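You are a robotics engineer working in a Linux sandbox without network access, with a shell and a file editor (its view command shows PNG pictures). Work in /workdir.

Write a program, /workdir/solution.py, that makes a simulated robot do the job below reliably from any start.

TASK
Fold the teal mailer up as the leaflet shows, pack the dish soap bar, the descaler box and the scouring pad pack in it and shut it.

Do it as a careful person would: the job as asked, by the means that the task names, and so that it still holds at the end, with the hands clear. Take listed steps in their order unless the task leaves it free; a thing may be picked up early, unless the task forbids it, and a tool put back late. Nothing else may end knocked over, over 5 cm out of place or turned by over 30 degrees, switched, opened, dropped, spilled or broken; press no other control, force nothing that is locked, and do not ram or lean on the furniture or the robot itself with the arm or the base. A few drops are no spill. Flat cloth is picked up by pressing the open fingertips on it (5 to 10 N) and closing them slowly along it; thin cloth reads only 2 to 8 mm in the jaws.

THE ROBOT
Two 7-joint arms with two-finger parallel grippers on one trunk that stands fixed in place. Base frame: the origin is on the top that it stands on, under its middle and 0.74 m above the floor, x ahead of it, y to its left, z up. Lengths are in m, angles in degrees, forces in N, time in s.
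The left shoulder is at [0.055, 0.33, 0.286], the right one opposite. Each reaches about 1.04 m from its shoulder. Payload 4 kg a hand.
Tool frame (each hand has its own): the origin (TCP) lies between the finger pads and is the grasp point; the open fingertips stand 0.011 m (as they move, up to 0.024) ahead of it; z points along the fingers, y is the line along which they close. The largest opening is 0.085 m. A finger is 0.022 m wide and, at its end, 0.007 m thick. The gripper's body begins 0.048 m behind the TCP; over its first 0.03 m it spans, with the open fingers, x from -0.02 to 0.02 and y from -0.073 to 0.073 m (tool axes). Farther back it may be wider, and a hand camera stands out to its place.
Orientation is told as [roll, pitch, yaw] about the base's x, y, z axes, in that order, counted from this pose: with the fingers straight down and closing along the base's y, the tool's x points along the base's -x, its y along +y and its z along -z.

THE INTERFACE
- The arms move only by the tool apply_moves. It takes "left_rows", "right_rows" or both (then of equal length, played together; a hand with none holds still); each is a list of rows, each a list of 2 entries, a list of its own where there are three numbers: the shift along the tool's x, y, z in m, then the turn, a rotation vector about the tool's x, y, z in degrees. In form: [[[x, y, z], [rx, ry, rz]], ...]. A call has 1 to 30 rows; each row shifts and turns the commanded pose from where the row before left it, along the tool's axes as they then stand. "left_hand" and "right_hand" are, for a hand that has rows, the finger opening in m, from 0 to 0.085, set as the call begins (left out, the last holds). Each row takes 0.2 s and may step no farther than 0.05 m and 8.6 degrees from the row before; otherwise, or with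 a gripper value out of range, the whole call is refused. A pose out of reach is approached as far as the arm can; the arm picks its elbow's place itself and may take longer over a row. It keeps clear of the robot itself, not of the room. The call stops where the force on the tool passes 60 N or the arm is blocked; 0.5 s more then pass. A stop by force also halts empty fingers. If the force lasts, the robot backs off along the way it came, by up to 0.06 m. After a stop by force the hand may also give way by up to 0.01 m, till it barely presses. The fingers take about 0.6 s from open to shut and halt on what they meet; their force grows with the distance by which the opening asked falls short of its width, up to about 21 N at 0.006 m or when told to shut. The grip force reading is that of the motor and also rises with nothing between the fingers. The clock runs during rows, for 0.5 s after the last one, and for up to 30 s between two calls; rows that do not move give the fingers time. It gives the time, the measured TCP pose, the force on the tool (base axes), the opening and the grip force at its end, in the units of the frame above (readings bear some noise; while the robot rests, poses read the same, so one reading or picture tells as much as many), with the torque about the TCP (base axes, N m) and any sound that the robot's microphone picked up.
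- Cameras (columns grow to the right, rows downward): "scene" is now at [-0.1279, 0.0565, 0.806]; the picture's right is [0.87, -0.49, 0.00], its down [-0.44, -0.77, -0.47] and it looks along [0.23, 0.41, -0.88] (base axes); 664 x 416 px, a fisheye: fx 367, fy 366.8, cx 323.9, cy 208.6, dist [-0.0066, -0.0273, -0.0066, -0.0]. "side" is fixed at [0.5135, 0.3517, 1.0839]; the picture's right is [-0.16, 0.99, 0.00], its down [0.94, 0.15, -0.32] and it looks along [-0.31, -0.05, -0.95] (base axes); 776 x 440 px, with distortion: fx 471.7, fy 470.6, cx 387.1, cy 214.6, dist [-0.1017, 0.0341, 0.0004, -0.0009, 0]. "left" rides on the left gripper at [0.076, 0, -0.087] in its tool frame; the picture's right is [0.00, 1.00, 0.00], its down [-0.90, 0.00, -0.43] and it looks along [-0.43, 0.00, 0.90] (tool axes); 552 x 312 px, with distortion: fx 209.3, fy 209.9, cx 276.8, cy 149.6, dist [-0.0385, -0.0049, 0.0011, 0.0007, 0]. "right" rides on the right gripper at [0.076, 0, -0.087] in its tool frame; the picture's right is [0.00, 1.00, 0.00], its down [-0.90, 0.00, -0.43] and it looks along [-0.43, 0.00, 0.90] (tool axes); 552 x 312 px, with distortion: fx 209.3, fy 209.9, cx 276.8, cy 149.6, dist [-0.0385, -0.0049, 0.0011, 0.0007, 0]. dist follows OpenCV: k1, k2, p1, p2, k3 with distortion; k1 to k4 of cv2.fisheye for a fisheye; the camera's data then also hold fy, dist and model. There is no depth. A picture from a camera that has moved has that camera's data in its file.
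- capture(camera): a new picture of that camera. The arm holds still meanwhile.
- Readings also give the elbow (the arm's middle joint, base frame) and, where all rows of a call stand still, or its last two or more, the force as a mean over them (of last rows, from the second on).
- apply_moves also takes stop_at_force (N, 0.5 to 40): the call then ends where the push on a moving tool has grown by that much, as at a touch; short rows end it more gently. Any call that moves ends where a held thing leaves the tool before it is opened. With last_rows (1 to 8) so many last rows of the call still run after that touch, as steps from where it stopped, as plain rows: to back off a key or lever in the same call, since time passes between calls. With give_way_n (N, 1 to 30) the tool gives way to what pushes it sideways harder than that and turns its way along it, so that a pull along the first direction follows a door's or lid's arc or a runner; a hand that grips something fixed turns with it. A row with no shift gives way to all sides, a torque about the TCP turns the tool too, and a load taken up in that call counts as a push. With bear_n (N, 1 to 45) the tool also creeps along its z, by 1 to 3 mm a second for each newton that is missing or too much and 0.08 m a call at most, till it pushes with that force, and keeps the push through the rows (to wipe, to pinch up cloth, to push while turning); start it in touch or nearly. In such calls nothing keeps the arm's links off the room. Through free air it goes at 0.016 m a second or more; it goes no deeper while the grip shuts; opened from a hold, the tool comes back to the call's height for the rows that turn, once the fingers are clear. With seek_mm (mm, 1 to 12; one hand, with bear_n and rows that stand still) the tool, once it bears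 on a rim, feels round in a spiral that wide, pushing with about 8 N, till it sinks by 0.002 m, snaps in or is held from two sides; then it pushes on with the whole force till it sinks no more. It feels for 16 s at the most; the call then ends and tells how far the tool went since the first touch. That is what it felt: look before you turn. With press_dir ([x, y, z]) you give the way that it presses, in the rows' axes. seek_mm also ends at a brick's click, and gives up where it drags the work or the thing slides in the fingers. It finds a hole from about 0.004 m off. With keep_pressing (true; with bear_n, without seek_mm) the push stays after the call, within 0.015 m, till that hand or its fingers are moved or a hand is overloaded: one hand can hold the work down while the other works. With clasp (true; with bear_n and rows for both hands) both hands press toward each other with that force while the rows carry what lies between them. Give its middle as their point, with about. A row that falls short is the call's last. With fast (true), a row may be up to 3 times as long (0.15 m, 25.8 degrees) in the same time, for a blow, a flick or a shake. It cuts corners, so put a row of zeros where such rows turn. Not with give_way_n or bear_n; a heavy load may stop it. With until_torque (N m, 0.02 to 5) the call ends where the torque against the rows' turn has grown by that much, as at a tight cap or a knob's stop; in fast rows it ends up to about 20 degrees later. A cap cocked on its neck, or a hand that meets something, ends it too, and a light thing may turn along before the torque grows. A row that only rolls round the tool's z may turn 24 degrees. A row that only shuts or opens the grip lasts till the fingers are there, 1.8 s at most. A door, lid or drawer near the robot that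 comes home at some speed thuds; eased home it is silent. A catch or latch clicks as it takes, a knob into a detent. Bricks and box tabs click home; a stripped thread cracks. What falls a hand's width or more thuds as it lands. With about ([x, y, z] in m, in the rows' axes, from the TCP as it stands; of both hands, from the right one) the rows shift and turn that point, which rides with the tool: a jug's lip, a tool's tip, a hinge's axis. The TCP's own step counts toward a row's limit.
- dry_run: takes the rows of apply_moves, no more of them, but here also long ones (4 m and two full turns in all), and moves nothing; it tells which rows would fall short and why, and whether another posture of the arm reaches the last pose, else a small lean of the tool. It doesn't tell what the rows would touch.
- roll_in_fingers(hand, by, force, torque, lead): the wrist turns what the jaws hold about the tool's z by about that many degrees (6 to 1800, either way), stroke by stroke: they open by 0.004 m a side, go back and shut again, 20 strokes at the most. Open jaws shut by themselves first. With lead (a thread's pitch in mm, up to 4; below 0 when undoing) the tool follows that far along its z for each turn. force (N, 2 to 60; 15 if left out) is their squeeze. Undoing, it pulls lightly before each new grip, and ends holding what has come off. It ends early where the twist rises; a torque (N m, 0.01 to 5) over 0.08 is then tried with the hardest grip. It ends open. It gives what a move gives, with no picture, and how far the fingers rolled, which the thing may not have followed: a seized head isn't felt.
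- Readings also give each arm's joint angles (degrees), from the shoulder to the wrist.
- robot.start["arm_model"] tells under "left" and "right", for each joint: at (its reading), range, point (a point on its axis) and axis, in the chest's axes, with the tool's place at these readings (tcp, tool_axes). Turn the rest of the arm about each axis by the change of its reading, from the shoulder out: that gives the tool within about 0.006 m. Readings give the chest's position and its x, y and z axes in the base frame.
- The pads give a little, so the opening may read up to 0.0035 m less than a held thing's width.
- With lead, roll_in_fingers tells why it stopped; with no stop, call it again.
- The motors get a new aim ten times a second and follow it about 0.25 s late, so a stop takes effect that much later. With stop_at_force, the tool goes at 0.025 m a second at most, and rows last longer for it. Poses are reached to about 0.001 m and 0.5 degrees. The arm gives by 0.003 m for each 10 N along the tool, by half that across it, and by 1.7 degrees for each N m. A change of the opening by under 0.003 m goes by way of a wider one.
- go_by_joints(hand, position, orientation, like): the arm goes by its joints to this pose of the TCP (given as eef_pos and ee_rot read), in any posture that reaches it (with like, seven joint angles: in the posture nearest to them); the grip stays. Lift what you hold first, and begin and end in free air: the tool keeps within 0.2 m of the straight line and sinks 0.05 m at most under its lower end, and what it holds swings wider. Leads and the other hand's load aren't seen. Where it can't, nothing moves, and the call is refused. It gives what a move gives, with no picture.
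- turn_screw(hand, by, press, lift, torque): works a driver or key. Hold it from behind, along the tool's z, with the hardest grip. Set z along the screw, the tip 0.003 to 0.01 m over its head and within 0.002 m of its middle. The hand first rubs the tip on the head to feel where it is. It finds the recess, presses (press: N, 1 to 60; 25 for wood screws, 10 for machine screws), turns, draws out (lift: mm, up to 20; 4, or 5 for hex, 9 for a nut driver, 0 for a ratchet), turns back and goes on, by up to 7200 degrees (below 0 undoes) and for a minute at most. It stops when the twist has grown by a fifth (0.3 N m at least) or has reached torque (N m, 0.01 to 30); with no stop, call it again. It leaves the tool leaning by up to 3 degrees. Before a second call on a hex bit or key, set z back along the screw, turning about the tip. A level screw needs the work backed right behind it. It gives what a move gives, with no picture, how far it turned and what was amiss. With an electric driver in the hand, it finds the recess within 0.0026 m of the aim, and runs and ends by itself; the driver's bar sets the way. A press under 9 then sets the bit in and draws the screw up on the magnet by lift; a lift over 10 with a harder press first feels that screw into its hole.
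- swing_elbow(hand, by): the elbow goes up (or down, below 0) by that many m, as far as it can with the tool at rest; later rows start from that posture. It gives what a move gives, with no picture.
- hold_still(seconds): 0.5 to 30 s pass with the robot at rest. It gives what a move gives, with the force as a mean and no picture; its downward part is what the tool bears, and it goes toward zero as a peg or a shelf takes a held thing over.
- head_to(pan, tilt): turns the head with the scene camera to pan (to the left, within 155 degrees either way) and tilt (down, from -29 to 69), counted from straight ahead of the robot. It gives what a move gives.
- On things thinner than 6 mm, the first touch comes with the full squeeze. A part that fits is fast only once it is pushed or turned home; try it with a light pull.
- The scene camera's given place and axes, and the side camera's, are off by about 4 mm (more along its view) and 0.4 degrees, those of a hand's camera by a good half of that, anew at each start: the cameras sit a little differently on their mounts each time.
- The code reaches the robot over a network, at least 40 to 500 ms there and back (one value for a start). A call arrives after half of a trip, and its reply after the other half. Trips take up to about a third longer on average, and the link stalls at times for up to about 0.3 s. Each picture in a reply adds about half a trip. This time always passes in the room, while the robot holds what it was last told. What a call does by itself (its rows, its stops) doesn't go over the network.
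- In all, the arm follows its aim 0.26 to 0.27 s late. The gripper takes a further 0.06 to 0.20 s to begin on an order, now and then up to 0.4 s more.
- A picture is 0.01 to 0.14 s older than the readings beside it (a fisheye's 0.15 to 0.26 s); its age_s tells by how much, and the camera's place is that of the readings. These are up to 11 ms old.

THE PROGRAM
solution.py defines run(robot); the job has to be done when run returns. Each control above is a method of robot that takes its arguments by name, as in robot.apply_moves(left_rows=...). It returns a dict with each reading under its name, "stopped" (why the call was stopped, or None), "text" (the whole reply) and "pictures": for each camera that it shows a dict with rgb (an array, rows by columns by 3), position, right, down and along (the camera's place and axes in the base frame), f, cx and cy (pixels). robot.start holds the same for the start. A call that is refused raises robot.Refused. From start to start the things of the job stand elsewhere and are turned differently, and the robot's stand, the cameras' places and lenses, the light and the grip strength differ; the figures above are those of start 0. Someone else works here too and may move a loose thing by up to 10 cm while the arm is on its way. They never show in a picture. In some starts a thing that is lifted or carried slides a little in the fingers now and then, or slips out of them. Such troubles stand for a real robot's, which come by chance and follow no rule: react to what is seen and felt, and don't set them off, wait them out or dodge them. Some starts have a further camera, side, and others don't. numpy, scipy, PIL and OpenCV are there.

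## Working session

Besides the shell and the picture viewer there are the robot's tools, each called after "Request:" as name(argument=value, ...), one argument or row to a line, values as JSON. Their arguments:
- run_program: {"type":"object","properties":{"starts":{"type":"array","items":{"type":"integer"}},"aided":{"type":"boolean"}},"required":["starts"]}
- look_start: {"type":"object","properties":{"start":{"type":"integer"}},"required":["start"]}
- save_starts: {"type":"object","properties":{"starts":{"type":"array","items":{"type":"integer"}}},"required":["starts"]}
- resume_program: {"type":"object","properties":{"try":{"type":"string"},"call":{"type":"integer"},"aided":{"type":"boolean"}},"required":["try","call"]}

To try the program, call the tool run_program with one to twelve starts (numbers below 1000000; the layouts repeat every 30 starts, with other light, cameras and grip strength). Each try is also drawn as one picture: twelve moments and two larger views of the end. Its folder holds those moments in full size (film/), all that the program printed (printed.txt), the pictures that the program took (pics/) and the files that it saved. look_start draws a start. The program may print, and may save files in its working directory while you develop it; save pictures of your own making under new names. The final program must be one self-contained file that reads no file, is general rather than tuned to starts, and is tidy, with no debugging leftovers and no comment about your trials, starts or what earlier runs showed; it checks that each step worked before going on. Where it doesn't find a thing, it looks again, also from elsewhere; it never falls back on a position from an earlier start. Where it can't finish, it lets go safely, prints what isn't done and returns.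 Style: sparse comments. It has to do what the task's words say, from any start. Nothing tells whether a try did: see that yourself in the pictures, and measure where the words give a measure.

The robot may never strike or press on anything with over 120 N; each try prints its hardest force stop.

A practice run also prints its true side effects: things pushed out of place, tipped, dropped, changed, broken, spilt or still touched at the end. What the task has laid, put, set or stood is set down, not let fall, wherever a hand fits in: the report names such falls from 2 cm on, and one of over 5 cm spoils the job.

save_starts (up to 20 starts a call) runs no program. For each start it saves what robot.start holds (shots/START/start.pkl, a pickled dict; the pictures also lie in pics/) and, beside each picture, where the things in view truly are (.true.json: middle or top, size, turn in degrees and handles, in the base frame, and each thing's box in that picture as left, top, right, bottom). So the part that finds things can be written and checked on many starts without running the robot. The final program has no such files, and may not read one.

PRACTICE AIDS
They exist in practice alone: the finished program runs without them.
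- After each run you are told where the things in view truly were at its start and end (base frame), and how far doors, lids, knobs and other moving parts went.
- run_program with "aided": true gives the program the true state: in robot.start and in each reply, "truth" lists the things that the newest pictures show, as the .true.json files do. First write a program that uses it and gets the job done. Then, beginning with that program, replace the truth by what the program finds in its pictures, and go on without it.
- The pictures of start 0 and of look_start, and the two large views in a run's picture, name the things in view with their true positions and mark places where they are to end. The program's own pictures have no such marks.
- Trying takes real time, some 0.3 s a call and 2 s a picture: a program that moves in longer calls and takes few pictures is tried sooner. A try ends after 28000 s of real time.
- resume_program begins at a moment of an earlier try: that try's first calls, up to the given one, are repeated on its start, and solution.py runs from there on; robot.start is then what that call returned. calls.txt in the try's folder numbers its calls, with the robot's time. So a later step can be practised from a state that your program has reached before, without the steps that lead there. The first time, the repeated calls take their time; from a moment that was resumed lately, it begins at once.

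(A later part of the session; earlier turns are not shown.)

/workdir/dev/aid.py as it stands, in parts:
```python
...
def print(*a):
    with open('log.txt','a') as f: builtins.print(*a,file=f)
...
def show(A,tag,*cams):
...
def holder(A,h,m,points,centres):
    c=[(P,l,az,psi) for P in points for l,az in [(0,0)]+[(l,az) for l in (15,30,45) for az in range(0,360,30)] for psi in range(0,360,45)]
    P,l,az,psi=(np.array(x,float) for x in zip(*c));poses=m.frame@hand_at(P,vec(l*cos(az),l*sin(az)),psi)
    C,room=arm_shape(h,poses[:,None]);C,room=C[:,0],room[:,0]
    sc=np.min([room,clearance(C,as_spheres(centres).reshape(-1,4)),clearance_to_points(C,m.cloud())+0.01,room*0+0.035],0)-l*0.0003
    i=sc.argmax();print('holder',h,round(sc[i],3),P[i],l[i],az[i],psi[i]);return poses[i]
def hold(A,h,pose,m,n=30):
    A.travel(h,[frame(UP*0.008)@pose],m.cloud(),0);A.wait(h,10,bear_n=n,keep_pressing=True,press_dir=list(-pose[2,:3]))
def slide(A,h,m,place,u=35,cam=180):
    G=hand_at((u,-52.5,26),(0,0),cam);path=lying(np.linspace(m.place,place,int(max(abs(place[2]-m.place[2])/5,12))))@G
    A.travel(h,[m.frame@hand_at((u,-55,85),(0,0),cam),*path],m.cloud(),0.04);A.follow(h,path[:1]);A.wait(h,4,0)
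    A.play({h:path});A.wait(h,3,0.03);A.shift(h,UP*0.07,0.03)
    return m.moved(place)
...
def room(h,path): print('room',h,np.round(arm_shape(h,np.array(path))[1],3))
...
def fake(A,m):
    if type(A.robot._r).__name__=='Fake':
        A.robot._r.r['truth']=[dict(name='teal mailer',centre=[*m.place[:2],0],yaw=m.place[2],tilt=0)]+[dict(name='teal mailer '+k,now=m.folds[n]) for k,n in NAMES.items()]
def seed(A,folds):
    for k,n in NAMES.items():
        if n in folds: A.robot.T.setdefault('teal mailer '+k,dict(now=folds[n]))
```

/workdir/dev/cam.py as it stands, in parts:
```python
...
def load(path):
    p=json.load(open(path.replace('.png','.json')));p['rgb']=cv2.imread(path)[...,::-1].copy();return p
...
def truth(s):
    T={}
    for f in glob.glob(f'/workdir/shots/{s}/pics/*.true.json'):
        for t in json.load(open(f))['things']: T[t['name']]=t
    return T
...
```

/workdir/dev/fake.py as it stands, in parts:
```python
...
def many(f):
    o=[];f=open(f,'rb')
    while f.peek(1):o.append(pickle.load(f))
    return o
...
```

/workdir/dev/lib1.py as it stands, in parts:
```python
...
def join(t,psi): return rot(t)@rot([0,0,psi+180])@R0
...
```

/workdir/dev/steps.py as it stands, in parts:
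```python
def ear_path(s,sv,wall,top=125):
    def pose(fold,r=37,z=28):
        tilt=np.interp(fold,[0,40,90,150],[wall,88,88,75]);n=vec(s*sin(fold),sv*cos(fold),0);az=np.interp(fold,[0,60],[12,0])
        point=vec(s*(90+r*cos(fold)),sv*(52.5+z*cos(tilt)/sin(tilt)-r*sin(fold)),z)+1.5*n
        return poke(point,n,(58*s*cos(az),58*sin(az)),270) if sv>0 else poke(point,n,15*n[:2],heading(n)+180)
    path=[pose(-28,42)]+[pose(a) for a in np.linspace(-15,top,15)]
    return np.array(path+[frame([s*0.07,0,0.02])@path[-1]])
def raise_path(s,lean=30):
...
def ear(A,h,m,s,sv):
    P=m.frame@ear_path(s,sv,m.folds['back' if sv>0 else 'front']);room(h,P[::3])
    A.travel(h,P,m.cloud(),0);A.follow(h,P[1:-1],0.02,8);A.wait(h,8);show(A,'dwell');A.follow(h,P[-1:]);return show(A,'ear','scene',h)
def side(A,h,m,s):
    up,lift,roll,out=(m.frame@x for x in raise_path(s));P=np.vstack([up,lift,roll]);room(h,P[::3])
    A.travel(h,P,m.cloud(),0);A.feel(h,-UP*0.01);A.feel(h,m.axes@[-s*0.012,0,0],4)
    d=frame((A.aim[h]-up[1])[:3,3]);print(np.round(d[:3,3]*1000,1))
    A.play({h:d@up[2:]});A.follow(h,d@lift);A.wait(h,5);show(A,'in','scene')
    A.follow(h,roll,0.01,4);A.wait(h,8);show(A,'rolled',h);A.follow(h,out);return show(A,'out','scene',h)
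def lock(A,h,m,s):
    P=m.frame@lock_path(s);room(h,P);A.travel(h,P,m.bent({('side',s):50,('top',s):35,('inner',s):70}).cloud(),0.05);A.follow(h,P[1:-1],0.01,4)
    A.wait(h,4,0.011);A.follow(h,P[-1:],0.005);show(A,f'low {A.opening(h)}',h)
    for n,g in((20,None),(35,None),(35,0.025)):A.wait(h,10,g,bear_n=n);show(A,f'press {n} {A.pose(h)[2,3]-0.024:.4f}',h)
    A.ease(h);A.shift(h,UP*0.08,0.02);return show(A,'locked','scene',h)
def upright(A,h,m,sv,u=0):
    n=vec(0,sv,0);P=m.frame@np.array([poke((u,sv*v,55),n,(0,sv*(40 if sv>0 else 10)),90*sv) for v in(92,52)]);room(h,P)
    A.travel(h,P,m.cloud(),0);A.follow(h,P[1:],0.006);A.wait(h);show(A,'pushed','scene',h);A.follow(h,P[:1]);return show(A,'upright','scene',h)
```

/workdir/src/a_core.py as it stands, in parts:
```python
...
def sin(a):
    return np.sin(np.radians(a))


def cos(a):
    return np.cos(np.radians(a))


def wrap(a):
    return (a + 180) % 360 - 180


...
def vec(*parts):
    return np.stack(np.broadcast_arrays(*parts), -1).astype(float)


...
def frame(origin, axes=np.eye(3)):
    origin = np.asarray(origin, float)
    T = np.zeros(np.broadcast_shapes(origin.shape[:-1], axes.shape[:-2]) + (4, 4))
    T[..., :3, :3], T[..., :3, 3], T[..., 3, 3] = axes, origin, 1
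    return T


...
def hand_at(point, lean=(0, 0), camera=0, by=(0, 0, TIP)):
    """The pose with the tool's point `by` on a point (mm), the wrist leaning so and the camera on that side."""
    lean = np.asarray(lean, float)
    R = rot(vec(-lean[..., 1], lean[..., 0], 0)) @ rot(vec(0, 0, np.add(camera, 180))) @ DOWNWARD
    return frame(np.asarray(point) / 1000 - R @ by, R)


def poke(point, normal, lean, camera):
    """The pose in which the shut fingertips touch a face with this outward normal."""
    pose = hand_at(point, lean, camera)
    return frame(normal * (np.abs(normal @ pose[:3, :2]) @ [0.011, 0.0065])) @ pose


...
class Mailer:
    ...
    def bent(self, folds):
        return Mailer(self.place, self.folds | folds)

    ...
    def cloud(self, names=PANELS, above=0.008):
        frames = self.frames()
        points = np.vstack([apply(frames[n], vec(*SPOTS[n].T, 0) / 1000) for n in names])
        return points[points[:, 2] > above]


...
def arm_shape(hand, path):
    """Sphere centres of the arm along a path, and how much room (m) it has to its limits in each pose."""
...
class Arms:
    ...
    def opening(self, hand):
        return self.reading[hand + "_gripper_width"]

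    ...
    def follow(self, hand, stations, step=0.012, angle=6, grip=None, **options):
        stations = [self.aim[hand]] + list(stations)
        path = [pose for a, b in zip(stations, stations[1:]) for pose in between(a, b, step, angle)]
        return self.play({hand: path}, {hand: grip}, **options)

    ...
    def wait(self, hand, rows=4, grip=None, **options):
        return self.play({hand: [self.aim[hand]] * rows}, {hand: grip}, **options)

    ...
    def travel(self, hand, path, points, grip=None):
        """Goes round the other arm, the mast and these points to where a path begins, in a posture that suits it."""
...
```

Request:
resume_program(
  try="035_start20",
  call=310,
  aided=true,
)

```text
start 20: the program ran to its end; ended at 818 s after 89 calls; force stops 0; side effects: sink parcel right inner is still touched; sink parcel left side is still touched; sink parcel left inner is still touched; picture: runs/038_start20/film.png
truly, at the start (base frame, m): teal mailer middle [0.253, -0.019, 0.002], turned 93.0 degrees; dish soap bar middle [0.254, 0.475, 0.009], turned 57.0 degrees; teal mailer inside top [0.249, -0.02, 0.003], turned 93.0 degrees; descaler box middle [-0.003, 0.202, 0.008], turned 38.0 degrees; scouring pad pack middle [0.221, 0.384, 0.008], turned -179.0 degrees; teal mailer front wall middle [0.342, -0.015, 0.002], turned to -0.0 degrees (shut 90.0, open 0.0); teal mailer right front ear middle [0.335, 0.098, 0.002], turned to -0.0 degrees (shut 90.0, open 0.0); teal mailer left front ear middle [0.346, -0.128, 0.002], turned to -0.0 degrees (shut 90.0, open 0.0); teal mailer right outer wall middle [0.247, 0.11, 0.002], turned to -0.0 degrees (shut 90.0, open 0.0); teal mailer right wall top middle [0.245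, 0.15, 0.002], turned to 0.0 degrees (shut 90.0, open 0.0); teal mailer left outer wall middle [0.26, -0.149, 0.002], turned to -0.0 degrees (shut 90.0, open 0.0); teal mailer back wall middle [0.164, -0.024, 0.002], turned to -0.0 degrees (shut 90.0, open 0.0); teal mailer right inner wall middle [0.243, 0.189, 0.002], turned to 0.0 degrees (shut 90.0, open 0.0); teal mailer right back ear middle [0.16, 0.089, 0.002], turned to 0.0 degrees (shut 90.0, open 0.0); teal mailer left wall top middle [0.262, -0.189, 0.002], turned to 0.0 degrees (shut 90.0, open 0.0); teal mailer left back ear middle [0.171, -0.137, 0.002], turned to 0.0 degrees (shut 90.0, open 0.0)
truly, at the end (base frame, m): teal mailer middle [0.319, 0.05, 0.002], turned -90.0 degrees; dish soap bar middle [0.254, 0.475, 0.009], turned 57.0 degrees; teal mailer inside top [0.323, 0.05, 0.003], turned -90.0 degrees; descaler box middle [-0.003, 0.202, 0.008], turned 38.0 degrees; scouring pad pack middle [0.221, 0.384, 0.008], turned -179.0 degrees; teal mailer left wall top middle [0.319, 0.14, 0.076], turned to 74.8 degrees (shut 90.0, open 0.0); teal mailer left inner wall middle [0.319, 0.137, 0.041], turned to 105.4 degrees (shut 90.0, open 0.0); teal mailer left outer wall middle [0.319, 0.143, 0.039], turned to 89.6 degrees (shut 90.0, open 0.0); teal mailer right inner wall middle [0.319, -0.052, 0.075], turned to 71.9 degrees (shut 90.0, open 0.0); teal mailer left front ear middle [0.275, 0.14, 0.043], turned to 89.3 degrees (shut 90.0, open 0.0); teal mailer left back ear middle [0.363, 0.14, 0.043], turned to 89.3 degrees (shut 90.0, open 0.0); teal mailer right wall top middle [0.319, -0.087, 0.063], turned to 41.1 degrees (shut 90.0, open 0.0); teal mailer right front ear middle [0.274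, -0.047, 0.042], turned to 71.4 degrees (shut 90.0, open 0.0); teal mailer right back ear middle [0.364, -0.047, 0.042], turned to 71.3 degrees (shut 90.0, open 0.0); teal mailer right outer wall middle [0.319, -0.065, 0.031], turned to 53.1 degrees (shut 90.0, open 0.0); teal mailer right lid wing middle [0.403, -0.059, 0.119], turned to 0.6 degrees (shut 90.0, open 0.0)
truly, parts that move: teal mailer front wall turns from 90 (shut) to 0 (open) degrees: -0 at the start, -0 to 68.9 on the way, 68.2 at the end; teal mailer right front ear turns from 90 (shut) to 0 (open) degrees: -0 at the start, -5.3 to 121.3 on the way, 71.4 at the end; teal mailer left front ear turns from 90 (shut) to 0 (open) degrees: -0 at the start, -0 to 89.3 on the way, 89.3 at the end; teal mailer right outer wall turns from 90 (shut) to 0 (open) degrees: -0 at the start, -0 to 90.5 on the way, 53.1 at the end; teal mailer right wall top turns from 90 (shut) to 0 (open) degrees: 0 at the start, -9 to 76.1 on the way, 41.1 at the end; teal mailer left outer wall turns from 90 (shut) to 0 (open) degrees: -0 at the start, -0 to 89.6 on the way, 89.6 at the end; teal mailer back wall turns from 90 (shut) to 0 (open) degrees: -0 at the start, -0 to 68.7 on the way, 68.1 at the end; teal mailer right inner wall turns from 90 (shut) to 0 (open) degrees: 0 at the start, -0.1 to 126.3 on the way, 71.9 at the end
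```

```bash
cd /workdir && dev/log
```

```text
/workdir/runs/038_start20 399 817.8 s capture
start #2 t622 L0.8,-0.1,0.2 R-1.0,-0.8,34.4 M321,-42,-89 fr=68 fe+=-5 fe-=89 be-=89 s-=89 t-=80 i-=99
room left [0.062 0.078]
pushed #10 t638 L-4.2,-9.7,0.1 R-0.5,6.1,33.2 M337,-44,-98 fr=69 ba=66 fe+=-5 fe-=89 s-=89 t-=80 i-=100
upright #13 t640 L-0.2,-0.2,-0.5 R-0.9,6.3,32.9 M337,-44,-98 fr=69 ba=66 fe+=-5 fe-=89 t-=80 i-=100
room left [0.009 0.028]
pushed #21 t654 L-4.5,8.7,0.1 R-1.5,-2.8,36.9 M321,-41,-91 fr=68 ba=69 li=17 fe+=-5 be-=89 t-=79 i-=100
upright #24 t656 L0.3,0.4,-0.2 R-1.8,-3.3,37.1 M321,-41,-91 fr=68 ba=69 li=17 fe+=-5 be-=89
moved #37 t692 L-0.8,0.9,0.7 R-0.2,0.0,-0.8 M320,49,-90 fr=68 ba=69 li=17 fe-=89 be-=89 s-=90 t-=78 i-=102
room right [0.024 0.024 0.024 0.024 0.024 0.024]
dwell #43 t710 L-0.8,0.1,0.0 R0.8,-0.1,0.1 M319,50,-90 be+=118
ear #46 t712 L-0.4,-0.2,-0.7 R0.2,-0.0,0.6 M319,49,-90 fe+=-5 be+=64 fe-=89 be-=89 s-=90 t-=78 i-=103
room right [0.064 0.022 0.007 0.028 0.073 0.097]
dwell #53 t739 L-0.8,-0.5,-0.1 R0.7,0.5,0.0 M319,50,-90 fe+=121
ear #56 t741 L0.0,0.7,-0.8 R-0.3,-0.2,0.5 M319,49,-90 fr=68 fe+=66 be+=64 fe-=89 be-=89 s-=90 i-=103
room right [0.01  0.01  0.01  0.01  0.01  0.003 0.01  0.019 0.029 0.072 0.044 0.03 ]
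[-0.7  0.6 -0.1]
in #65 t775 L-1.1,0.1,0.1 R1.2,-0.1,-0.5 M319,51,-90 fe+=89 be+=89 s+=90 t+=-9 i+=31 fe-=89 be-=89 s-=90 i-=104
rolled #68 t783 L4.8,0.2,-1.1 R-4.8,-0.3,0.6 M319,49,-90 fr=68 ba=68 fe+=90 be+=90 s+=90 t+=50 i+=123 fe-=89 be-=89 s-=90 i-=104
out #71 t786 L-0.8,0.7,0.3 R-1.1,0.4,-0.9 M319,51,-90 fr=68 li=17 fe+=69 be+=69 t+=23 i+=70 be-=89 s-=90 i-=104
room right [0.014 0.019 0.052 0.046 0.01  0.01 ]
   >> stopped in row 3 (right hand): the held thing left the tool; the commanded pose is now the measured one
low 0.0222 #79 t809 L1.1,-0.1,-0.1 R-2.4,0.7,0.1 M319,49,-90 fr=68 fe+=90 be+=90 s+=90 t+=49 i+=124 fe-=89 be-=89 s-=90 t-=76 i-=104
   >> stopped in row 4 (right hand): the held thing left the tool; the commanded pose is now the measured one
press 20 0.0198 #81 t811 L2.0,0.5,-0.0 R-0.7,-0.2,4.6 M319,50,-90 fe+=90 be+=90 s+=90 t+=55 i+=121 fe-=89 be-=89 s-=90 t-=76 i-=105
   >> stopped in row 4 (right hand): the held thing left the tool; the commanded pose is now the measured one
press 35 0.0098 #83 t812 L-0.0,0.6,-0.0 R0.8,-0.2,3.6 M319,50,-90 fe+=90 be+=90 s+=90 t+=59 i+=119 fe-=89 be-=89 s-=90 t-=76 i-=105
press 35 0.0043 #85 t815 L0.5,0.3,-0.0 R2.7,-4.7,31.5 M319,50,-90 fe+=89 be+=89 s+=89 t+=76 i+=96 fe-=89 be-=89 s-=90 t-=76 i-=105
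locked #89 t818 L-0.4,-0.3,0.3 R0.1,-0.1,0.7 M319,50,-90 fe+=71 be+=71 s+=53 t+=41 i+=72 fe-=89 be-=89 s-=90 t-=75 i-=105
```

```bash
cd /workdir; cat > /tmp/t.py <<'E'
import sys;sys.path.insert(0,'dev');sys.argv=['x']
from fake import *
for r in many('runs/038_start20/readings.pkl')[-10:]: print(r['time_s'],r['right_eef_pos'],r['right_gripper_width'],r['right_grip_force'],r['right_wrist_force'],r['stopped'])
for r in many('runs/035_start20/readings.pkl')[-8:]: print(r['time_s'],r['left_eef_pos'],r['left_gripper_width'],r['left_grip_force'],r['left_wrist_force'],r['stopped'],'click' in r['text'])
E
python3 /tmp/t.py; cat dev/e6.py dev/e9.py dev/e8.py; tail -3 runs/020_start20/calls.txt | cut -c1-100; cat dev/e10.py | head -8
```

```text
799.3 [0.3189, -0.1449, 0.1233] 0.0 17.0 [-1.1, 0.2, 0.7] None
801.5 [0.3184, -0.1168, 0.0878] 0.05 0.1 [-0.4, 0.5, -0.7] None
805.6 [0.3185, -0.0393, 0.0577] 0.0501 0.5 [-1.1, 1.0, -0.1] None
808.0 [0.3187, -0.0388, 0.0575] 0.013 4.5 [0.2, 2.1, 0.7] None
809.1 [0.3183, -0.0389, 0.0522] 0.0222 2.9 [0.7, 2.4, 0.1] stopped in row 3 (right hand): the held thing left the tool; the commanded pose is now the measured one
810.6 [0.3187, -0.039, 0.0438] 0.0127 1.9 [-0.4, 1.2, 0.3] stopped in row 4 (right hand): the held thing left the tool; the commanded pose is now the measured one
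812.0 [0.3207, -0.0396, 0.0338] 0.0118 0.4 [0.0, 0.9, -0.2] stopped in row 4 (right hand): the held thing left the tool; the commanded pose is now the measured one
815.0 [0.3206, -0.038, 0.0283] 0.0246 0.2 [-3.8, -2.1, 32.2] None
816.2 [0.3208, -0.0388, 0.0294] 0.0246 0.3 [0.5, 1.1, 3.9] None
817.6 [0.3189, -0.0394, 0.1085] 0.0246 0.0 [-0.1, -0.1, 0.7] None
615.2 [0.3212, 0.0479, 0.0276] 0.0252 0.0 [-1.3, 2.4, 37.5] None False
616.6 [0.3212, 0.048, 0.0275] 0.0252 0.0 [-0.4, 2.7, 36.6] None True
617.8 [0.3215, 0.049, 0.0278] 0.0252 0.1 [1.4, -0.4, 14.7] None False
619.2 [0.3215, 0.049, 0.0278] 0.0252 0.0 [1.7, 0.4, 13.4] None False
622.2 [0.3183, 0.0496, 0.1221] 0.0252 0.0 [0.1, -0.6, -0.5] None False
def run(robot):
    b=Bot(robot);W,Q=mailer(b)
    RR=lean(Q,0,0,[0,-1,0]);d=0
    F=lambda v,z,u=0:(W(u,v,z)-RR@[-0.011,0,0.024]+d,RR)
    up=lambda:[F(-124,0),F(-123.5,2),F(-122.5,6),F(-121,12)]+[F(-52.5-72.5*cos(a)-1.5*sin(a),58*sin(a)) for a in range(25,91,8)]
    A=lambda a:F(-52.5-58*cos(a)-1.5*sin(a),1.5+58*sin(a)-1.5*cos(a))
    F=lambda v,z,u=25:(W(u,v,z)-RR@[-0.011,0,0.024]+d,RR)
    S,m=sweep('right',up()+[A(120),A(140)]);print(m)
    hold(b,'left',*holder('left',[W(u,v,3) for u in (75,120,150) for v in (0,35)],np.vstack([S,flap(W,[(u,-125) for u in range(-136,137,17)],(0,-52.5),(-1,0,0),(90,115,140))])),30);W,Q=mailer(b)
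    travel(b,'right',*F(-130,8),grip=0)
    print(touch(b,'right',dist=0.009)[0]);p0=touch(b,'right',Q[:,1],4)[0];b.show('edge')
    d=p0-F(-125,0)[0];print(np.round(d*1000,1))
    b.play({'right':up()});b.show('a89')
    for a1 in (125,135,140):
        b.play({'right':[A(a) for a in np.linspace(95,a1,8)]+[A(a1)]*2});b.show(f'a{a1}')
        b.play({'right':[A(a) for a in np.linspace(a1,70,8)]});b.show('rel')
    look(b,'end')
def run(robot):
    b=Bot(robot);W,Q=mailer(b);d=0
    w=0.06
    def F(v,z,l=35,u=-62): R=lean(Q,0,l,[1,0,0]);return W(u,v,z)-R@[0,-w/2,0.019]+d,R
    travel(b,'right',*F(305,8),grip=w)
    touch(b,'right',dist=0.028);line(b,'right',[F(286,-20),F(278,0),F(268,45),F(262,60)]);b.show('mid','right');still(b,'right',4,grips={'right':0});b.show('shut','right');print(b.last['right_gripper_width'])
    def A(a,r,l=0): return tip(W(-62,52.5+r*cos(a),1.5+r*sin(a)),lean(Q,0,l,[1,0,0]))
    line(b,'right',[A(a,190,min(30,90-a)) for a in range(25,91,5)],0.03);still(b,'right',4);W,Q=look(b,'up')
    p=touch(b,'right',[0,0,1],3,0.04)[0];r=(p[2]-TIP)*1000-1.5;print(r);still(b,'right',5);b.show('taut')
    for a in (100,110,120,130,140):
        line(b,'right',[A(a-5,r+1,(95-a)*.4),A(a,r+1,(90-a)*.4)],0.02);still(b,'right',10);b.show(f'a{a}')
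    b.cap('side')
    line(b,'right',[A(a,r-1,(90-a)*.4) for a in range(135,89,-5)],0.02);still(b,'right',10);b.show('a90')
    letgo(b,'right');b.show('rel');b.last=robot.hold_still(seconds=20);look(b,'end')
def run(robot):
    b=Bot(robot);W,Q=mailer(b)
    travel(b,'left',[0.35,0.25,0.2],rpy([0,0,180]))
    grab(b,'right',W,Q,35,-1);slide(b,'right',W,0.26,-0.12,181);letgo(b,'right');travel(b,'right',[0.45,-0.3,0.2],rpy([0,0,180]));W,Q=look(b,'moved');d=0
    def F(v,z,l=0,u=-40): R=lean(Q,0,l,[0,1,0]);return W(u,v,z)-R@[-0.011,0,0.024]+d,R
    A=lambda a:F(52.5+58*cos(a)+1.5*sin(a),1.5+58*sin(a)-1.5*cos(a),np.interp(a,[60,120],[42,20]))
    up=lambda:[F(291,0),F(290.5,2),F(289.5,6),F(288,12),F(285,24,3),F(281,38,9),F(272,62,16),F(258,88,23),F(238,113,30),F(208,140,37),F(178,155,42),F(150,125,42),F(115,85,42)]
    S,m=sweep('right',up()+[A(90),A(120),A(145)]);print(m)
    card=flap(W,[(u,v) for u in (-1,1) for u,v in ((u*136,60),(u*136,107),(u*144,172),(u*144,198),(u*80,292))],(0,52.5),(1,0,0),(90,105,120,135,150))
    hold(b,'left',*holder('left',[W(u,v,3) for u in (-155,) for v in (-30,0,30)],np.vstack([S,card])),30);W,Q=look(b,'held')
    travel(b,'right',*F(298,8),grip=0)
    touch(b,'right',dist=0.009);p0=touch(b,'right',-Q[:,1],2)[0];b.show('edge')
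    d=p0-F(292,0)[0];print(np.round(d*1000,1))
    b.play({'right':up()[:9]});b.show('mid','side');line(b,'right',up()[9:]+[A(a) for a in (60,70,80,90)],0.045,8);W,Q=look(b,'up');d=0
    for a1 in (148,):
        b.play({'right':[A(a) for a in np.linspace(95,a1,10)]+[A(a1)]*15});b.show(f'a{a1}','side');b.cap('left')
        b.play({'right':[A(a) for a in np.linspace(a1,60,12)]});b.show('rel','left')
    look(b,'end')
124 374.9 s apply_moves
125 395.5 s hold_still
126 395.6 s capture
def earpose(m,su,sv,be,r=35,z=22):
    wall=m.folds['back' if sv>0 else 'front'];wall=np.interp(be,[0,40,90,150],[wall,86,86,70])
    n=np.array([su*sin(be),sv*cos(be),0]);l=np.interp(be,[70,130],[45,20]) if sv>0 else 15
    return m.poke(np.array([su*(90+r*cos(be)),sv*(52.5+z*cos(wall)/sin(wall)-r*sin(be)),z])+1.5*n,n,l*n[:2],90-(70 if sv>0 else 90)*su)
def ear(A,h,m,su,sv,top=150):
    E=lambda *a:earpose(m,su,sv,*a)
    A.travel(h,E(-35,45),m.cloud(),0)
    for a0,a1 in((-30,50),(50,90),(90,120),(120,top)):
```

```bash
cd /workdir && cat dev/lay.py dev/cam.py && python3 - <<'E'
import json
t=json.load(open('shots/4/pics/000_scene.true.json'));t=t['things'] if isinstance(t,dict) else t
print([x['name'] for x in t][:8]);print(t[1])
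E
```

```text
import sys;sys.path.insert(0,'/workdir/dev')
from cam import *
H=[(0,-125),(90,-125),(90,-122),(113,-121),(136.6,-107),(136.6,-56),(93,-55),(166,-53.5),(173,-49),(245,-46.5),(245,46.5),(173,49),(166,53.5),(93,55),(136.6,56),(136.6,107),(113,121),(90,122),(82,128),(120,143),(144,172),(144,198),(120,218),(82,225),(80,292),(0,292)]
OUT=np.array(H+[(-u,v) for u,v in H[::-1]])/1000
def R2(a): a=np.radians(a);return np.array([[np.cos(a),-np.sin(a)],[np.sin(a),np.cos(a)]])
K=215
px=lambda P:np.int32(np.round(np.stack([(np.asarray(P)[...,1]+0.68)*K,(np.asarray(P)[...,0]+0.22)*K],-1)))
DIAG=(4,8,9,10,14,16)
def draw(s,poses=()):
    T=truth(s);im=np.full((205,300,3),255,np.uint8);im[0]=im[:,0]=0
    n=np.array(T['union nut']['centre'][:2]) if 'union nut' in T else None
    if n is not None:
        d=np.array([1,-1])/2**.5 if s in DIAG else np.array([1,0.]);e=n+0.075*d;t=np.array([-d[1],d[0]])
        cv2.line(im,px(e-2*t),px(e+0.33*t),(150,100,0));cv2.line(im,px(e+0.33*t+d),px(e+0.33*t-d),(255,0,0));cv2.circle(im,px(n),3,(0,0,0),-1)
    m=T['teal mailer'];cv2.fillPoly(im,[px(OUT@R2(m['yaw']).T+m['centre'][:2])],(120,200,200))
    for p in poses: cv2.polylines(im,[px(OUT@R2(p[2]).T+p[:2])],True,(255,0,255))
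    for c in((0,0),(.06,.33),(.06,-.33)):cv2.circle(im,px(c),int(.048*K),(90,90,90),1)
    for k,c in(('dish soap bar',(220,160,0)),('descaler box',(0,0,255)),('scouring pad pack',(0,140,0))):
        if k in T:
            t=T[k];cv2.fillPoly(im,[px(np.array([[1,1],[1,-1],[-1,-1],[-1,1]])*t['size'][:2]/2@R2(t['yaw']).T+t['centre'][:2])],c)
    cv2.putText(im,str(s),(3,14),0,0.5,(0,0,0));return im
if __name__=='__main__': save('a.png',grid([draw(s) for s in range(30)],5))
import numpy as np, cv2, json, pickle, glob
def project(p, P):
    P=np.asarray(P,float)-np.asarray(p['position'])
    x=P@np.asarray(p['right']);y=P@np.asarray(p['down']);z=P@np.asarray(p['along'])
    d=p.get('dist',[0]*5)
    if p.get('model')=='fisheye':
        r=np.hypot(x,y)+1e-12; th=np.arctan2(r,z); t2=th*th
        td=th*(1+d[0]*t2+d[1]*t2**2+d[2]*t2**3+d[3]*t2**4)
        a=x/r*td;b=y/r*td; ok=th<1.35
    else:
        zz=np.maximum(z,1e-6);a=x/zz;b=y/zz;r2=a*a+b*b; ok=(z>0.01)&(r2<4)
        k=1+d[0]*r2+d[1]*r2**2+d[4]*r2**3
        a,b=a*k+2*d[2]*a*b+d[3]*(r2+2*a*a), b*k+d[2]*(r2+2*b*b)+2*d[3]*a*b
    u=p['f']*a+p['cx'];v=p.get('fy',p['f'])*b+p['cy']
    return np.stack([np.where(ok,u,-1e4),np.where(ok,v,-1e4)],-1)
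def ortho(p,x0,x1,y0,y1,res,z=0,org=(0,0),yaw=0):
    xs=np.arange(x0,x1,res);ys=np.arange(y0,y1,res)
    X,Y=np.meshgrid(xs,ys,indexing='ij')
    c,s=np.cos(np.radians(yaw)),np.sin(np.radians(yaw))
    uv=project(p,np.stack([org[0]+c*X-s*Y,org[1]+s*X+c*Y,np.full_like(X,z)],-1)).astype(np.float32)
    return cv2.remap(np.ascontiguousarray(p['rgb']),uv[...,0],uv[...,1],cv2.INTER_CUBIC)
def load(path):
    p=json.load(open(path.replace('.png','.json')));p['rgb']=cv2.imread(path)[...,::-1].copy();return p
def start(s): return pickle.load(open(f'/workdir/shots/{s}/start.pkl','rb'))
def truth(s):
    T={}
    for f in glob.glob(f'/workdir/shots/{s}/pics/*.true.json'):
        for t in json.load(open(f))['things']: T[t['name']]=t
    return T
def save(n,im): cv2.imwrite('/workdir/v/'+n,np.ascontiguousarray(im[...,::-1]) if im.ndim==3 else im)
def grid(ims,n):
    h=max(i.shape[0] for i in ims);w=max(i.shape[1] for i in ims)
    ims=[np.pad(i,((0,h-i.shape[0]),(0,w-i.shape[1]),(0,0))) for i in ims]
    while len(ims)%n: ims.append(np.zeros_like(ims[0]))
    return np.vstack([np.hstack(ims[i:i+n]) for i in range(0,len(ims),n)])
['teal mailer', 'dish soap bar', 'teal mailer inside', 'descaler box', 'scouring pad pack', 'union nut', 'teal mailer right inner wall', 'teal mailer right front ear']
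{'name': 'dish soap bar', 'centre': [0.386, 0.326, 0.009], 'size': [0.085, 0.046, 0.017], 'yaw': -128.0, 'tilt': 0, 'foot_top_z': [0.0, 0.017], 'box': [177, 193, 211, 223]}
```

```bash
cd /workdir && python3 dev/lay.py && python3 - <<'E'
import sys;sys.path.insert(0,'dev')
from cam import *
print('; '.join(f"{s}:"+','.join(str(round(v*100)) for v in truth(s).get('union nut',{'centre':[9,9]})['centre'][:2]) for s in range(30)))
E
```

```text
0:900,900; 1:36,7; 2:36,7; 3:41,7; 4:38,1; 5:36,7; 6:31,12; 7:36,7; 8:38,1; 9:52,8; 10:44,1; 11:36,7; 12:36,7; 13:36,7; 14:44,8; 15:31,12; 16:38,1; 17:36,7; 18:36,7; 19:31,17; 20:900,900; 21:36,7; 22:36,7; 23:31,12; 24:31,32; 25:31,32; 26:31,12; 27:36,7; 28:31,12; 29:31,22
```

View /workdir/v/a.png

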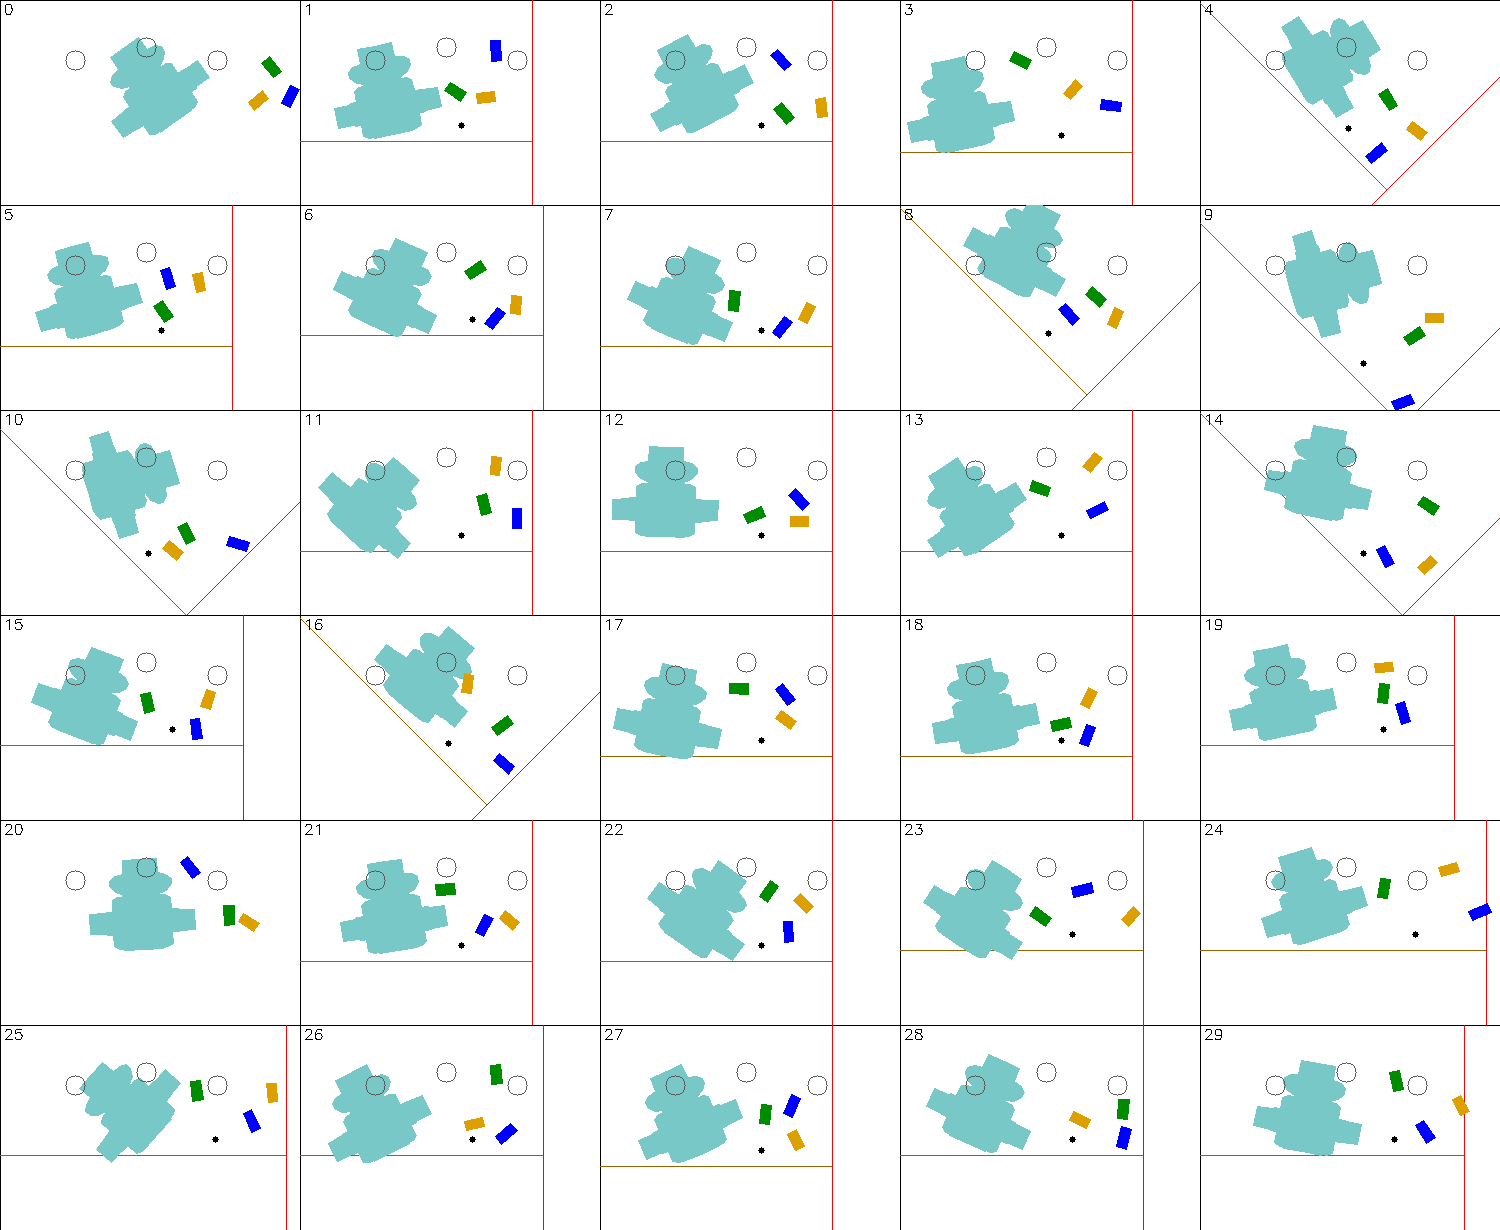

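```bash
cd /workdir && head -3 runs/021_start20/log.txt; head -3 runs/027_start20/log.txt; tail -3 runs/020_start20/log.txt | cut -c1-200; ls runs/02[1-9]*/start.pkl; sed -n '126,135p' runs/029_start20/calls.txt | cut -c1-60
cat >> dev/steps.py <<'E'
def wall_path(sv,start=62,top=168,u=25):
    def pose(a,r=56):
        n=vec(0,sv*sin(a),-cos(a));l=np.interp(a,[80,168],[36,12] if sv>0 else [15,0])
        return poke(vec(u,sv*(52.5+r*cos(a)),1.5+r*sin(a))+1.5*n,n,(0,sv*l),90*sv)
    return np.array([pose(a) for a in np.linspace(start,top,16)])
def wall(A,h,m,sv,top=168):
    P=m.frame@wall_path(sv,top=top);room(h,P[::3]);A.travel(h,P,m.cloud(),0);A.follow(h,P[1:-3]);show(A,'on')
    A.follow(h,P[-3:]);A.wait(h,12);show(A,'dwell','scene',h);A.follow(h,P[::-1]);return show(A,'wall','scene',h)
E
cat > dev/e22.py <<'E'
@guard
def run(A):
    seed(A,{'front':86,'back':78,'lid':18});m=show(A,'start','scene','left')
    A.travel('left',[m.frame@hand_at((-200,60,120),(0,0),180)],m.cloud())
    m=slide(A,'right',m,(0.32,-0.05,m.place[2]+wrap(-90-m.place[2])));fake(A,m);m=show(A,'slid','scene')
    C=arm_shape('right',m.frame@np.vstack([wall_path(1),wall_path(-1)]))[0]
    hold(A,'left',holder(A,'left',m,[(-180,0,3),(-200,0,3)],C),m)
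    m=wall(A,'right',m,1);m=wall(A,'right',m,-1);A.reading=A.robot.hold_still(seconds=20);show(A,'later','scene')
E
dev/mk e22
```

```text
go right err 0.098 ['right hand out of reach, approached as far as the arm can: row 2 (row 2: joint 4 at its end (1 is at the shoulder); short by 0.019 m and 0.0']
   >> right hand out of reach, approached as far as the arm can: row 2 (row 2: joint 4 at its end (1 is at the shoulder); short by 0.04 m and 0.0 degrees)
   >> right hand out of reach, approached as far as the arm can: row 1 (row 1: joint 4 at its end (1 is at the shoulder); short by 0.024 m and 0.0 degrees)
start #1 t461 L0.8,-0.1,0.3 R3.9,-3.3,36.5 M320,-45,-90 fr=76 ba=71 fe+=-6 fe-=73 be-=69
room left [0.034 0.038 0.056 0.079 0.064 0.056]
Traceback (most recent call last):
a90 372.0 FL [-0.9 -1.6 29.9] FR [ 0.6 -0.2 -1.1] M258,-118,-91 t1 bw=80 fw=86 l=18 lfe=-6 low=-2 lwt=4 tf=-8
rel 374.9 FL [-2.  -0.6 29.8] FR [ 0.3 -0.1  0. ] M258,-118,-91 t0 bw=78 fw=86 l=18 lfe=-6 lwt=3 tf=-14
end 395.5 FL [-0.7 -1.4 29.5] FR [-0.  -0.  -0.1] M259,-118,-91 t0 bw=78 fw=86 l=18 lfe=-6 lwt=2 tf=-14
runs/028_start20/start.pkl
runs/029_start20/start.pkl
126 395.6 s capture
127 395.7 s capture
128 397.8 s apply_moves
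129 404.1 s apply_moves
130 407.5 s apply_moves
131 409.3 s apply_moves
132 412.3 s apply_moves
133 414.3 s apply_moves
134 415.6 s apply_moves
135 415.7 s capture
```

Request:
resume_program(
  try="020_start20",
  call=126,
  aided=true,
)

```text
start 20: the program ran to its end; ended at 462 s after 27 calls; force stops 0; side effects: sink parcel back is still touched; sink parcel left inner is still touched; picture: runs/039_start20/film.png
truly, at the start (base frame, m): teal mailer middle [0.253, -0.019, 0.002], turned 93.0 degrees; dish soap bar middle [0.254, 0.475, 0.009], turned 57.0 degrees; teal mailer inside top [0.249, -0.02, 0.003], turned 93.0 degrees; descaler box middle [-0.003, 0.202, 0.008], turned 38.0 degrees; scouring pad pack middle [0.221, 0.384, 0.008], turned -179.0 degrees; teal mailer front wall middle [0.342, -0.015, 0.002], turned to -0.0 degrees (shut 90.0, open 0.0); teal mailer right front ear middle [0.335, 0.098, 0.002], turned to -0.0 degrees (shut 90.0, open 0.0); teal mailer left front ear middle [0.346, -0.128, 0.002], turned to -0.0 degrees (shut 90.0, open 0.0); teal mailer right outer wall middle [0.247, 0.11, 0.002], turned to -0.0 degrees (shut 90.0, open 0.0); teal mailer right wall top middle [0.245, 0.15, 0.002], turned to 0.0 degrees (shut 90.0, open 0.0); teal mailer left outer wall middle [0.26, -0.149, 0.002], turned to -0.0 degrees (shut 90.0, open 0.0); teal mailer back wall middle [0.164, -0.024, 0.002], turned to -0.0 degrees (shut 90.0, open 0.0); teal mailer right inner wall middle [0.243, 0.189, 0.002], turned to 0.0 degrees (shut 90.0, open 0.0); teal mailer right back ear middle [0.16, 0.089, 0.002], turned to 0.0 degrees (shut 90.0, open 0.0); teal mailer left wall top middle [0.262, -0.189, 0.002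], turned to 0.0 degrees (shut 90.0, open 0.0); teal mailer left back ear middle [0.171, -0.137, 0.002], turned to 0.0 degrees (shut 90.0, open 0.0)
truly, at the end (base frame, m): teal mailer middle [0.318, -0.05, 0.002], turned -91.0 degrees; dish soap bar middle [0.254, 0.475, 0.009], turned 57.0 degrees; teal mailer inside top [0.322, -0.05, 0.003], turned -91.0 degrees; descaler box middle [-0.003, 0.202, 0.008], turned 38.0 degrees; scouring pad pack middle [0.221, 0.384, 0.008], turned -179.0 degrees; teal mailer left wall top middle [0.32, 0.12, 0.001], turned to -1.2 degrees (shut 90.0, open 0.0); teal mailer left inner wall middle [0.32, 0.159, 0.001], turned to 1.3 degrees (shut 90.0, open 0.0); teal mailer back wall middle [0.34, -0.051, 0.022], turned to 146.5 degrees (shut 90.0, open 0.0); teal mailer left outer wall middle [0.319, 0.08, 0.002], turned to 0.0 degrees (shut 90.0, open 0.0); teal mailer left back ear middle [0.346, 0.062, 0.027], turned to -17.6 degrees (shut 90.0, open 0.0); teal mailer lid middle [0.263, -0.05, 0.062], turned to 10.2 degrees (shut 90.0, open 0.0); teal mailer front wall middle [0.252, -0.05, 0.035], turned to 68.7 degrees (shut 90.0, open 0.0); teal mailer right back ear middle [0.344, -0.163, 0.027], turned to -17.6 degrees (shut 90.0, open 0.0); teal mailer left front ear middle [0.252, 0.064, 0.033], turned to -5.5 degrees (shut 90.0, open 0.0); teal mailer left lid wing middle [0.268, 0.058, 0.068], turned to -15.5 degrees (shut 90.0, open 0.0); teal mailer right lid wing middle [0.262, -0.159, 0.062], turned to 0.1 degrees (shut 90.0, open 0.0)
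truly, parts that move: teal mailer front wall turns from 90 (shut) to 0 (open) degrees: -0 at the start, -0 to 144.6 on the way, 68.7 at the end; teal mailer right front ear turns from 90 (shut) to 0 (open) degrees: -0 at the start, -18 to 0.1 on the way, -5.5 at the end; teal mailer left front ear turns from 90 (shut) to 0 (open) degrees: -0 at the start, -18 to -0 on the way, -5.5 at the end; teal mailer right outer wall turns from 90 (shut) to 0 (open) degrees: -0 at the start, -0.1 to 0.2 on the way, 0.1 at the end; teal mailer right wall top turns from 90 (shut) to 0 (open) degrees: 0 at the start, 0 to 0.9 on the way, 0.5 at the end; teal mailer left outer wall turns from 90 (shut) to 0 (open) degrees: -0 at the start, -9.3 to 0.1 on the way, 0 at the end; teal mailer back wall turns from 90 (shut) to 0 (open) degrees: -0 at the start, -0 to 146.5 on the way, 146.5 at the end; teal mailer right inner wall turns from 90 (shut) to 0 (open) degrees: 0 at the start, 0 to 0.1 on the way, 0 at the end
```

```bash
cd /workdir && dev/log
```

```text
/workdir/runs/039_start20 153 462.1 s apply_moves
start #2 t396 L0.1,-1.4,29.7 R0.8,-0.1,0.9 M259,-118,-91 fr=86 ba=78 li=18 tu=-14 fe-=-6 t-=2
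slid #16 t426 L-0.1,0.4,-0.9 R0.3,-0.1,-0.4 M319,-50,-90 fr=86 ba=74 li=18 tu=-14 fe+=-6 fe-=-6 t-=0
holder left 0.035 [-180.    0.    3.] 0.0 0.0 270.0
room right [0.06  0.066 0.085 0.106 0.106 0.091]
on #26 t461 L-1.3,-3.0,28.6 R1.2,6.3,8.4 M318,-50,-91 ba=139 li=15 be+=-4 be-=-4 w-=-16
Trouble('the right arm fell short of its aim') [('run', 527), ('wall', 519), ('follow', 322), ('play', 314)]
```

```bash
cd /workdir
python3 - <<'E'
s=open('/workdir/dev/steps.py').read()
s=s.replace("def ear_path(s,sv,wall,top=125):","def ear_path(s,sv,wall,top=158):").replace("[0,40,90,150],[wall,88,88,75]","[0,40,90,150],[wall,88,88,68]")
s=s.replace("return np.array(path+[frame([s*0.07,0,0.02])@path[-1]])","return np.array(path+[pose(110),pose(75),frame([s*0.05,0,0.02])@pose(75)])")
s=s.replace("A.follow(h,P[1:-1],0.02,8);A.wait(h,8);show(A,'dwell');A.follow(h,P[-1:])","A.follow(h,P[1:-3],0.02,8);A.wait(h,8);show(A,'dwell','scene',h);A.follow(h,P[-3:])")
s=s.replace("for v in(92,52)]","for v in(92,53)]")
s=s.replace("""    A.wait(h,4,0.011);A.follow(h,P[-1:],0.005);show(A,f'low {A.opening(h)}',h)
    for n,g in((20,None),(35,None),(35,0.025))""","""    A.wait(h,4,0.018);A.follow(h,P[-1:],0.005);show(A,f'low {A.opening(h)}',h)
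    for n,g in((10,None),(20,None),(30,None))""")
open('/workdir/dev/steps.py','w').write(s)
E
cat > dev/e23.py <<'E'
@guard
def run(A):
    seed(A,{'front':69,'back':146,'lid':10});m=show(A,'start','scene','left')
    A.follow('right',m.frame@wall_path(1,top=140)[::-1]);m=show(A,'rel','scene','left')
    m=ear(A,'right',m,1,1);m=ear(A,'right',m,1,-1)
    m=upright(A,'right',m,-1,40);m=upright(A,'right',m,1,40)
    m=side(A,'right',m,1);m=lock(A,'right',m,1)
E
dev/mk e23; python3 dev/fake.py 39 end
```

```text
room right [0.024 0.024 0.024 0.024 0.024 0.024 0.044]
room right [-0.018 -0.061 -0.053  0.002  0.062  0.055 -0.02 ]
Trouble('the right arm fell short of its aim') [('run', 524), ('ear', 497), ('travel', 409), ('follow', 322), ('play', 314)]
0.3 s
```

```bash
cd /workdir && cat > dev/e23.py <<'E'
@guard
def run(A):
    seed(A,{'front':69,'back':146,'lid':10});m=show(A,'start','scene','left')
    A.follow('right',m.frame@wall_path(1,top=140)[::-1]);fake(A,m.bent({'back':86}));m=show(A,'rel','scene','left')
    A.travel('right',[m.frame@hand_at((200,60,120),(0,0),0)],m.cloud())
    m=slide(A,'left',m,(0.325,0.04,-90),35,180);fake(A,m);m=show(A,'slid','scene')
    hold(A,'left',m.frame@hand_at((-75,0,3),(-20,10),180),m)
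    m=ear(A,'right',m,1,1);m=ear(A,'right',m,1,-1)
    m=upright(A,'right',m,-1,50);m=upright(A,'right',m,1,50)
    m=side(A,'right',m,1);m=lock(A,'right',m,1)
E
dev/mk e23; python3 dev/fake.py 39 end
```

```text
room right [0.024 0.024 0.024 0.024 0.024 0.024 0.044]
room right [0.062 0.014 0.009 0.054 0.098 0.062 0.018]
room right [0.066 0.082]
room right [0.034 0.047]
room right [0.01  0.01  0.01  0.01  0.01  0.008 0.015 0.023 0.031 0.076 0.047 0.032]
[ 0.  5. -2.]
room right [0.019 0.023 0.053 0.047 0.01  0.01 ]
2.3 s
```

Request:
resume_program(
  try="039_start20",
  call=153,
  aided=true,
)

```text
start 20: the program ran to its end; ended at 467 s after 3 calls; force stops 0; side effects: sink parcel left inner is still touched; sink parcel left dust is still touched; picture: runs/040_start20/film.png
truly, at the start (base frame, m): teal mailer middle [0.253, -0.019, 0.002], turned 93.0 degrees; dish soap bar middle [0.254, 0.475, 0.009], turned 57.0 degrees; teal mailer inside top [0.249, -0.02, 0.003], turned 93.0 degrees; descaler box middle [-0.003, 0.202, 0.008], turned 38.0 degrees; scouring pad pack middle [0.221, 0.384, 0.008], turned -179.0 degrees; teal mailer front wall middle [0.342, -0.015, 0.002], turned to -0.0 degrees (shut 90.0, open 0.0); teal mailer right front ear middle [0.335, 0.098, 0.002], turned to -0.0 degrees (shut 90.0, open 0.0); teal mailer left front ear middle [0.346, -0.128, 0.002], turned to -0.0 degrees (shut 90.0, open 0.0); teal mailer right outer wall middle [0.247, 0.11, 0.002], turned to -0.0 degrees (shut 90.0, open 0.0); teal mailer right wall top middle [0.245, 0.15, 0.002], turned to 0.0 degrees (shut 90.0, open 0.0); teal mailer left outer wall middle [0.26, -0.149, 0.002], turned to -0.0 degrees (shut 90.0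, open 0.0); teal mailer back wall middle [0.164, -0.024, 0.002], turned to -0.0 degrees (shut 90.0, open 0.0); teal mailer right inner wall middle [0.243, 0.189, 0.002], turned to 0.0 degrees (shut 90.0, open 0.0); teal mailer right back ear middle [0.16, 0.089, 0.002], turned to 0.0 degrees (shut 90.0, open 0.0); teal mailer left wall top middle [0.262, -0.189, 0.002], turned to 0.0 degrees (shut 90.0, open 0.0); teal mailer left back ear middle [0.171, -0.137, 0.002], turned to 0.0 degrees (shut 90.0, open 0.0)
truly, at the end (base frame, m): teal mailer middle [0.318, -0.05, 0.002], turned -91.0 degrees; dish soap bar middle [0.254, 0.475, 0.009], turned 57.0 degrees; teal mailer inside top [0.322, -0.05, 0.003], turned -91.0 degrees; descaler box middle [-0.003, 0.202, 0.008], turned 38.0 degrees; scouring pad pack middle [0.221, 0.384, 0.008], turned -179.0 degrees; teal mailer left wall top middle [0.32, 0.12, 0.001], turned to -1.2 degrees (shut 90.0, open 0.0); teal mailer left inner wall middle [0.32, 0.159, 0.001], turned to 1.4 degrees (shut 90.0, open 0.0); teal mailer left outer wall middle [0.319, 0.08, 0.002], turned to -0.1 degrees (shut 90.0, open 0.0); teal mailer back wall middle [0.346, -0.051, 0.029], turned to 131.9 degrees (shut 90.0, open 0.0); teal mailer left back ear middle [0.351, 0.062, 0.03], turned to -9.7 degrees (shut 90.0, open 0.0); teal mailer left front ear middle [0.252, 0.064, 0.033], turned to -5.5 degrees (shut 90.0, open 0.0); teal mailer left lid wing middle [0.283, 0.058, 0.087], turned to -14.5 degrees (shut 90.0, open 0.0); teal mailer right back ear middle [0.348, -0.164, 0.03], turned to -9.7 degrees (shut 90.0, open 0.0); teal mailer lid middle [0.277, -0.05, 0.081], turned to 18.1 degrees (shut 90.0, open 0.0); teal mailer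 right outer wall middle [0.316, -0.18, 0.002], turned to 0.0 degrees (shut 90.0, open 0.0); teal mailer front wall middle [0.252, -0.05, 0.035], turned to 68.5 degrees (shut 90.0, open 0.0)
truly, parts that move: teal mailer front wall turns from 90 (shut) to 0 (open) degrees: -0 at the start, -0 to 90.2 on the way, 68.5 at the end; teal mailer right front ear turns from 90 (shut) to 0 (open) degrees: -0 at the start, -5.5 to -0 on the way, -5.5 at the end; teal mailer left front ear turns from 90 (shut) to 0 (open) degrees: -0 at the start, -5.5 to -0 on the way, -5.5 at the end; teal mailer right outer wall turns from 90 (shut) to 0 (open) degrees: -0 at the start, -0 to 0.1 on the way, 0 at the end; teal mailer right wall top turns from 90 (shut) to 0 (open) degrees: 0 at the start, 0 to 0.5 on the way, 0.5 at the end; teal mailer left outer wall turns from 90 (shut) to 0 (open) degrees: -0 at the start, -0.2 to -0 on the way, -0.1 at the end; teal mailer back wall turns from 90 (shut) to 0 (open) degrees: -0 at the start, -0 to 147.2 on the way, 131.9 at the end; teal mailer right inner wall turns from 90 (shut) to 0 (open) degrees: 0 at the start, 0 to 0 on the way, 0 at the end
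```

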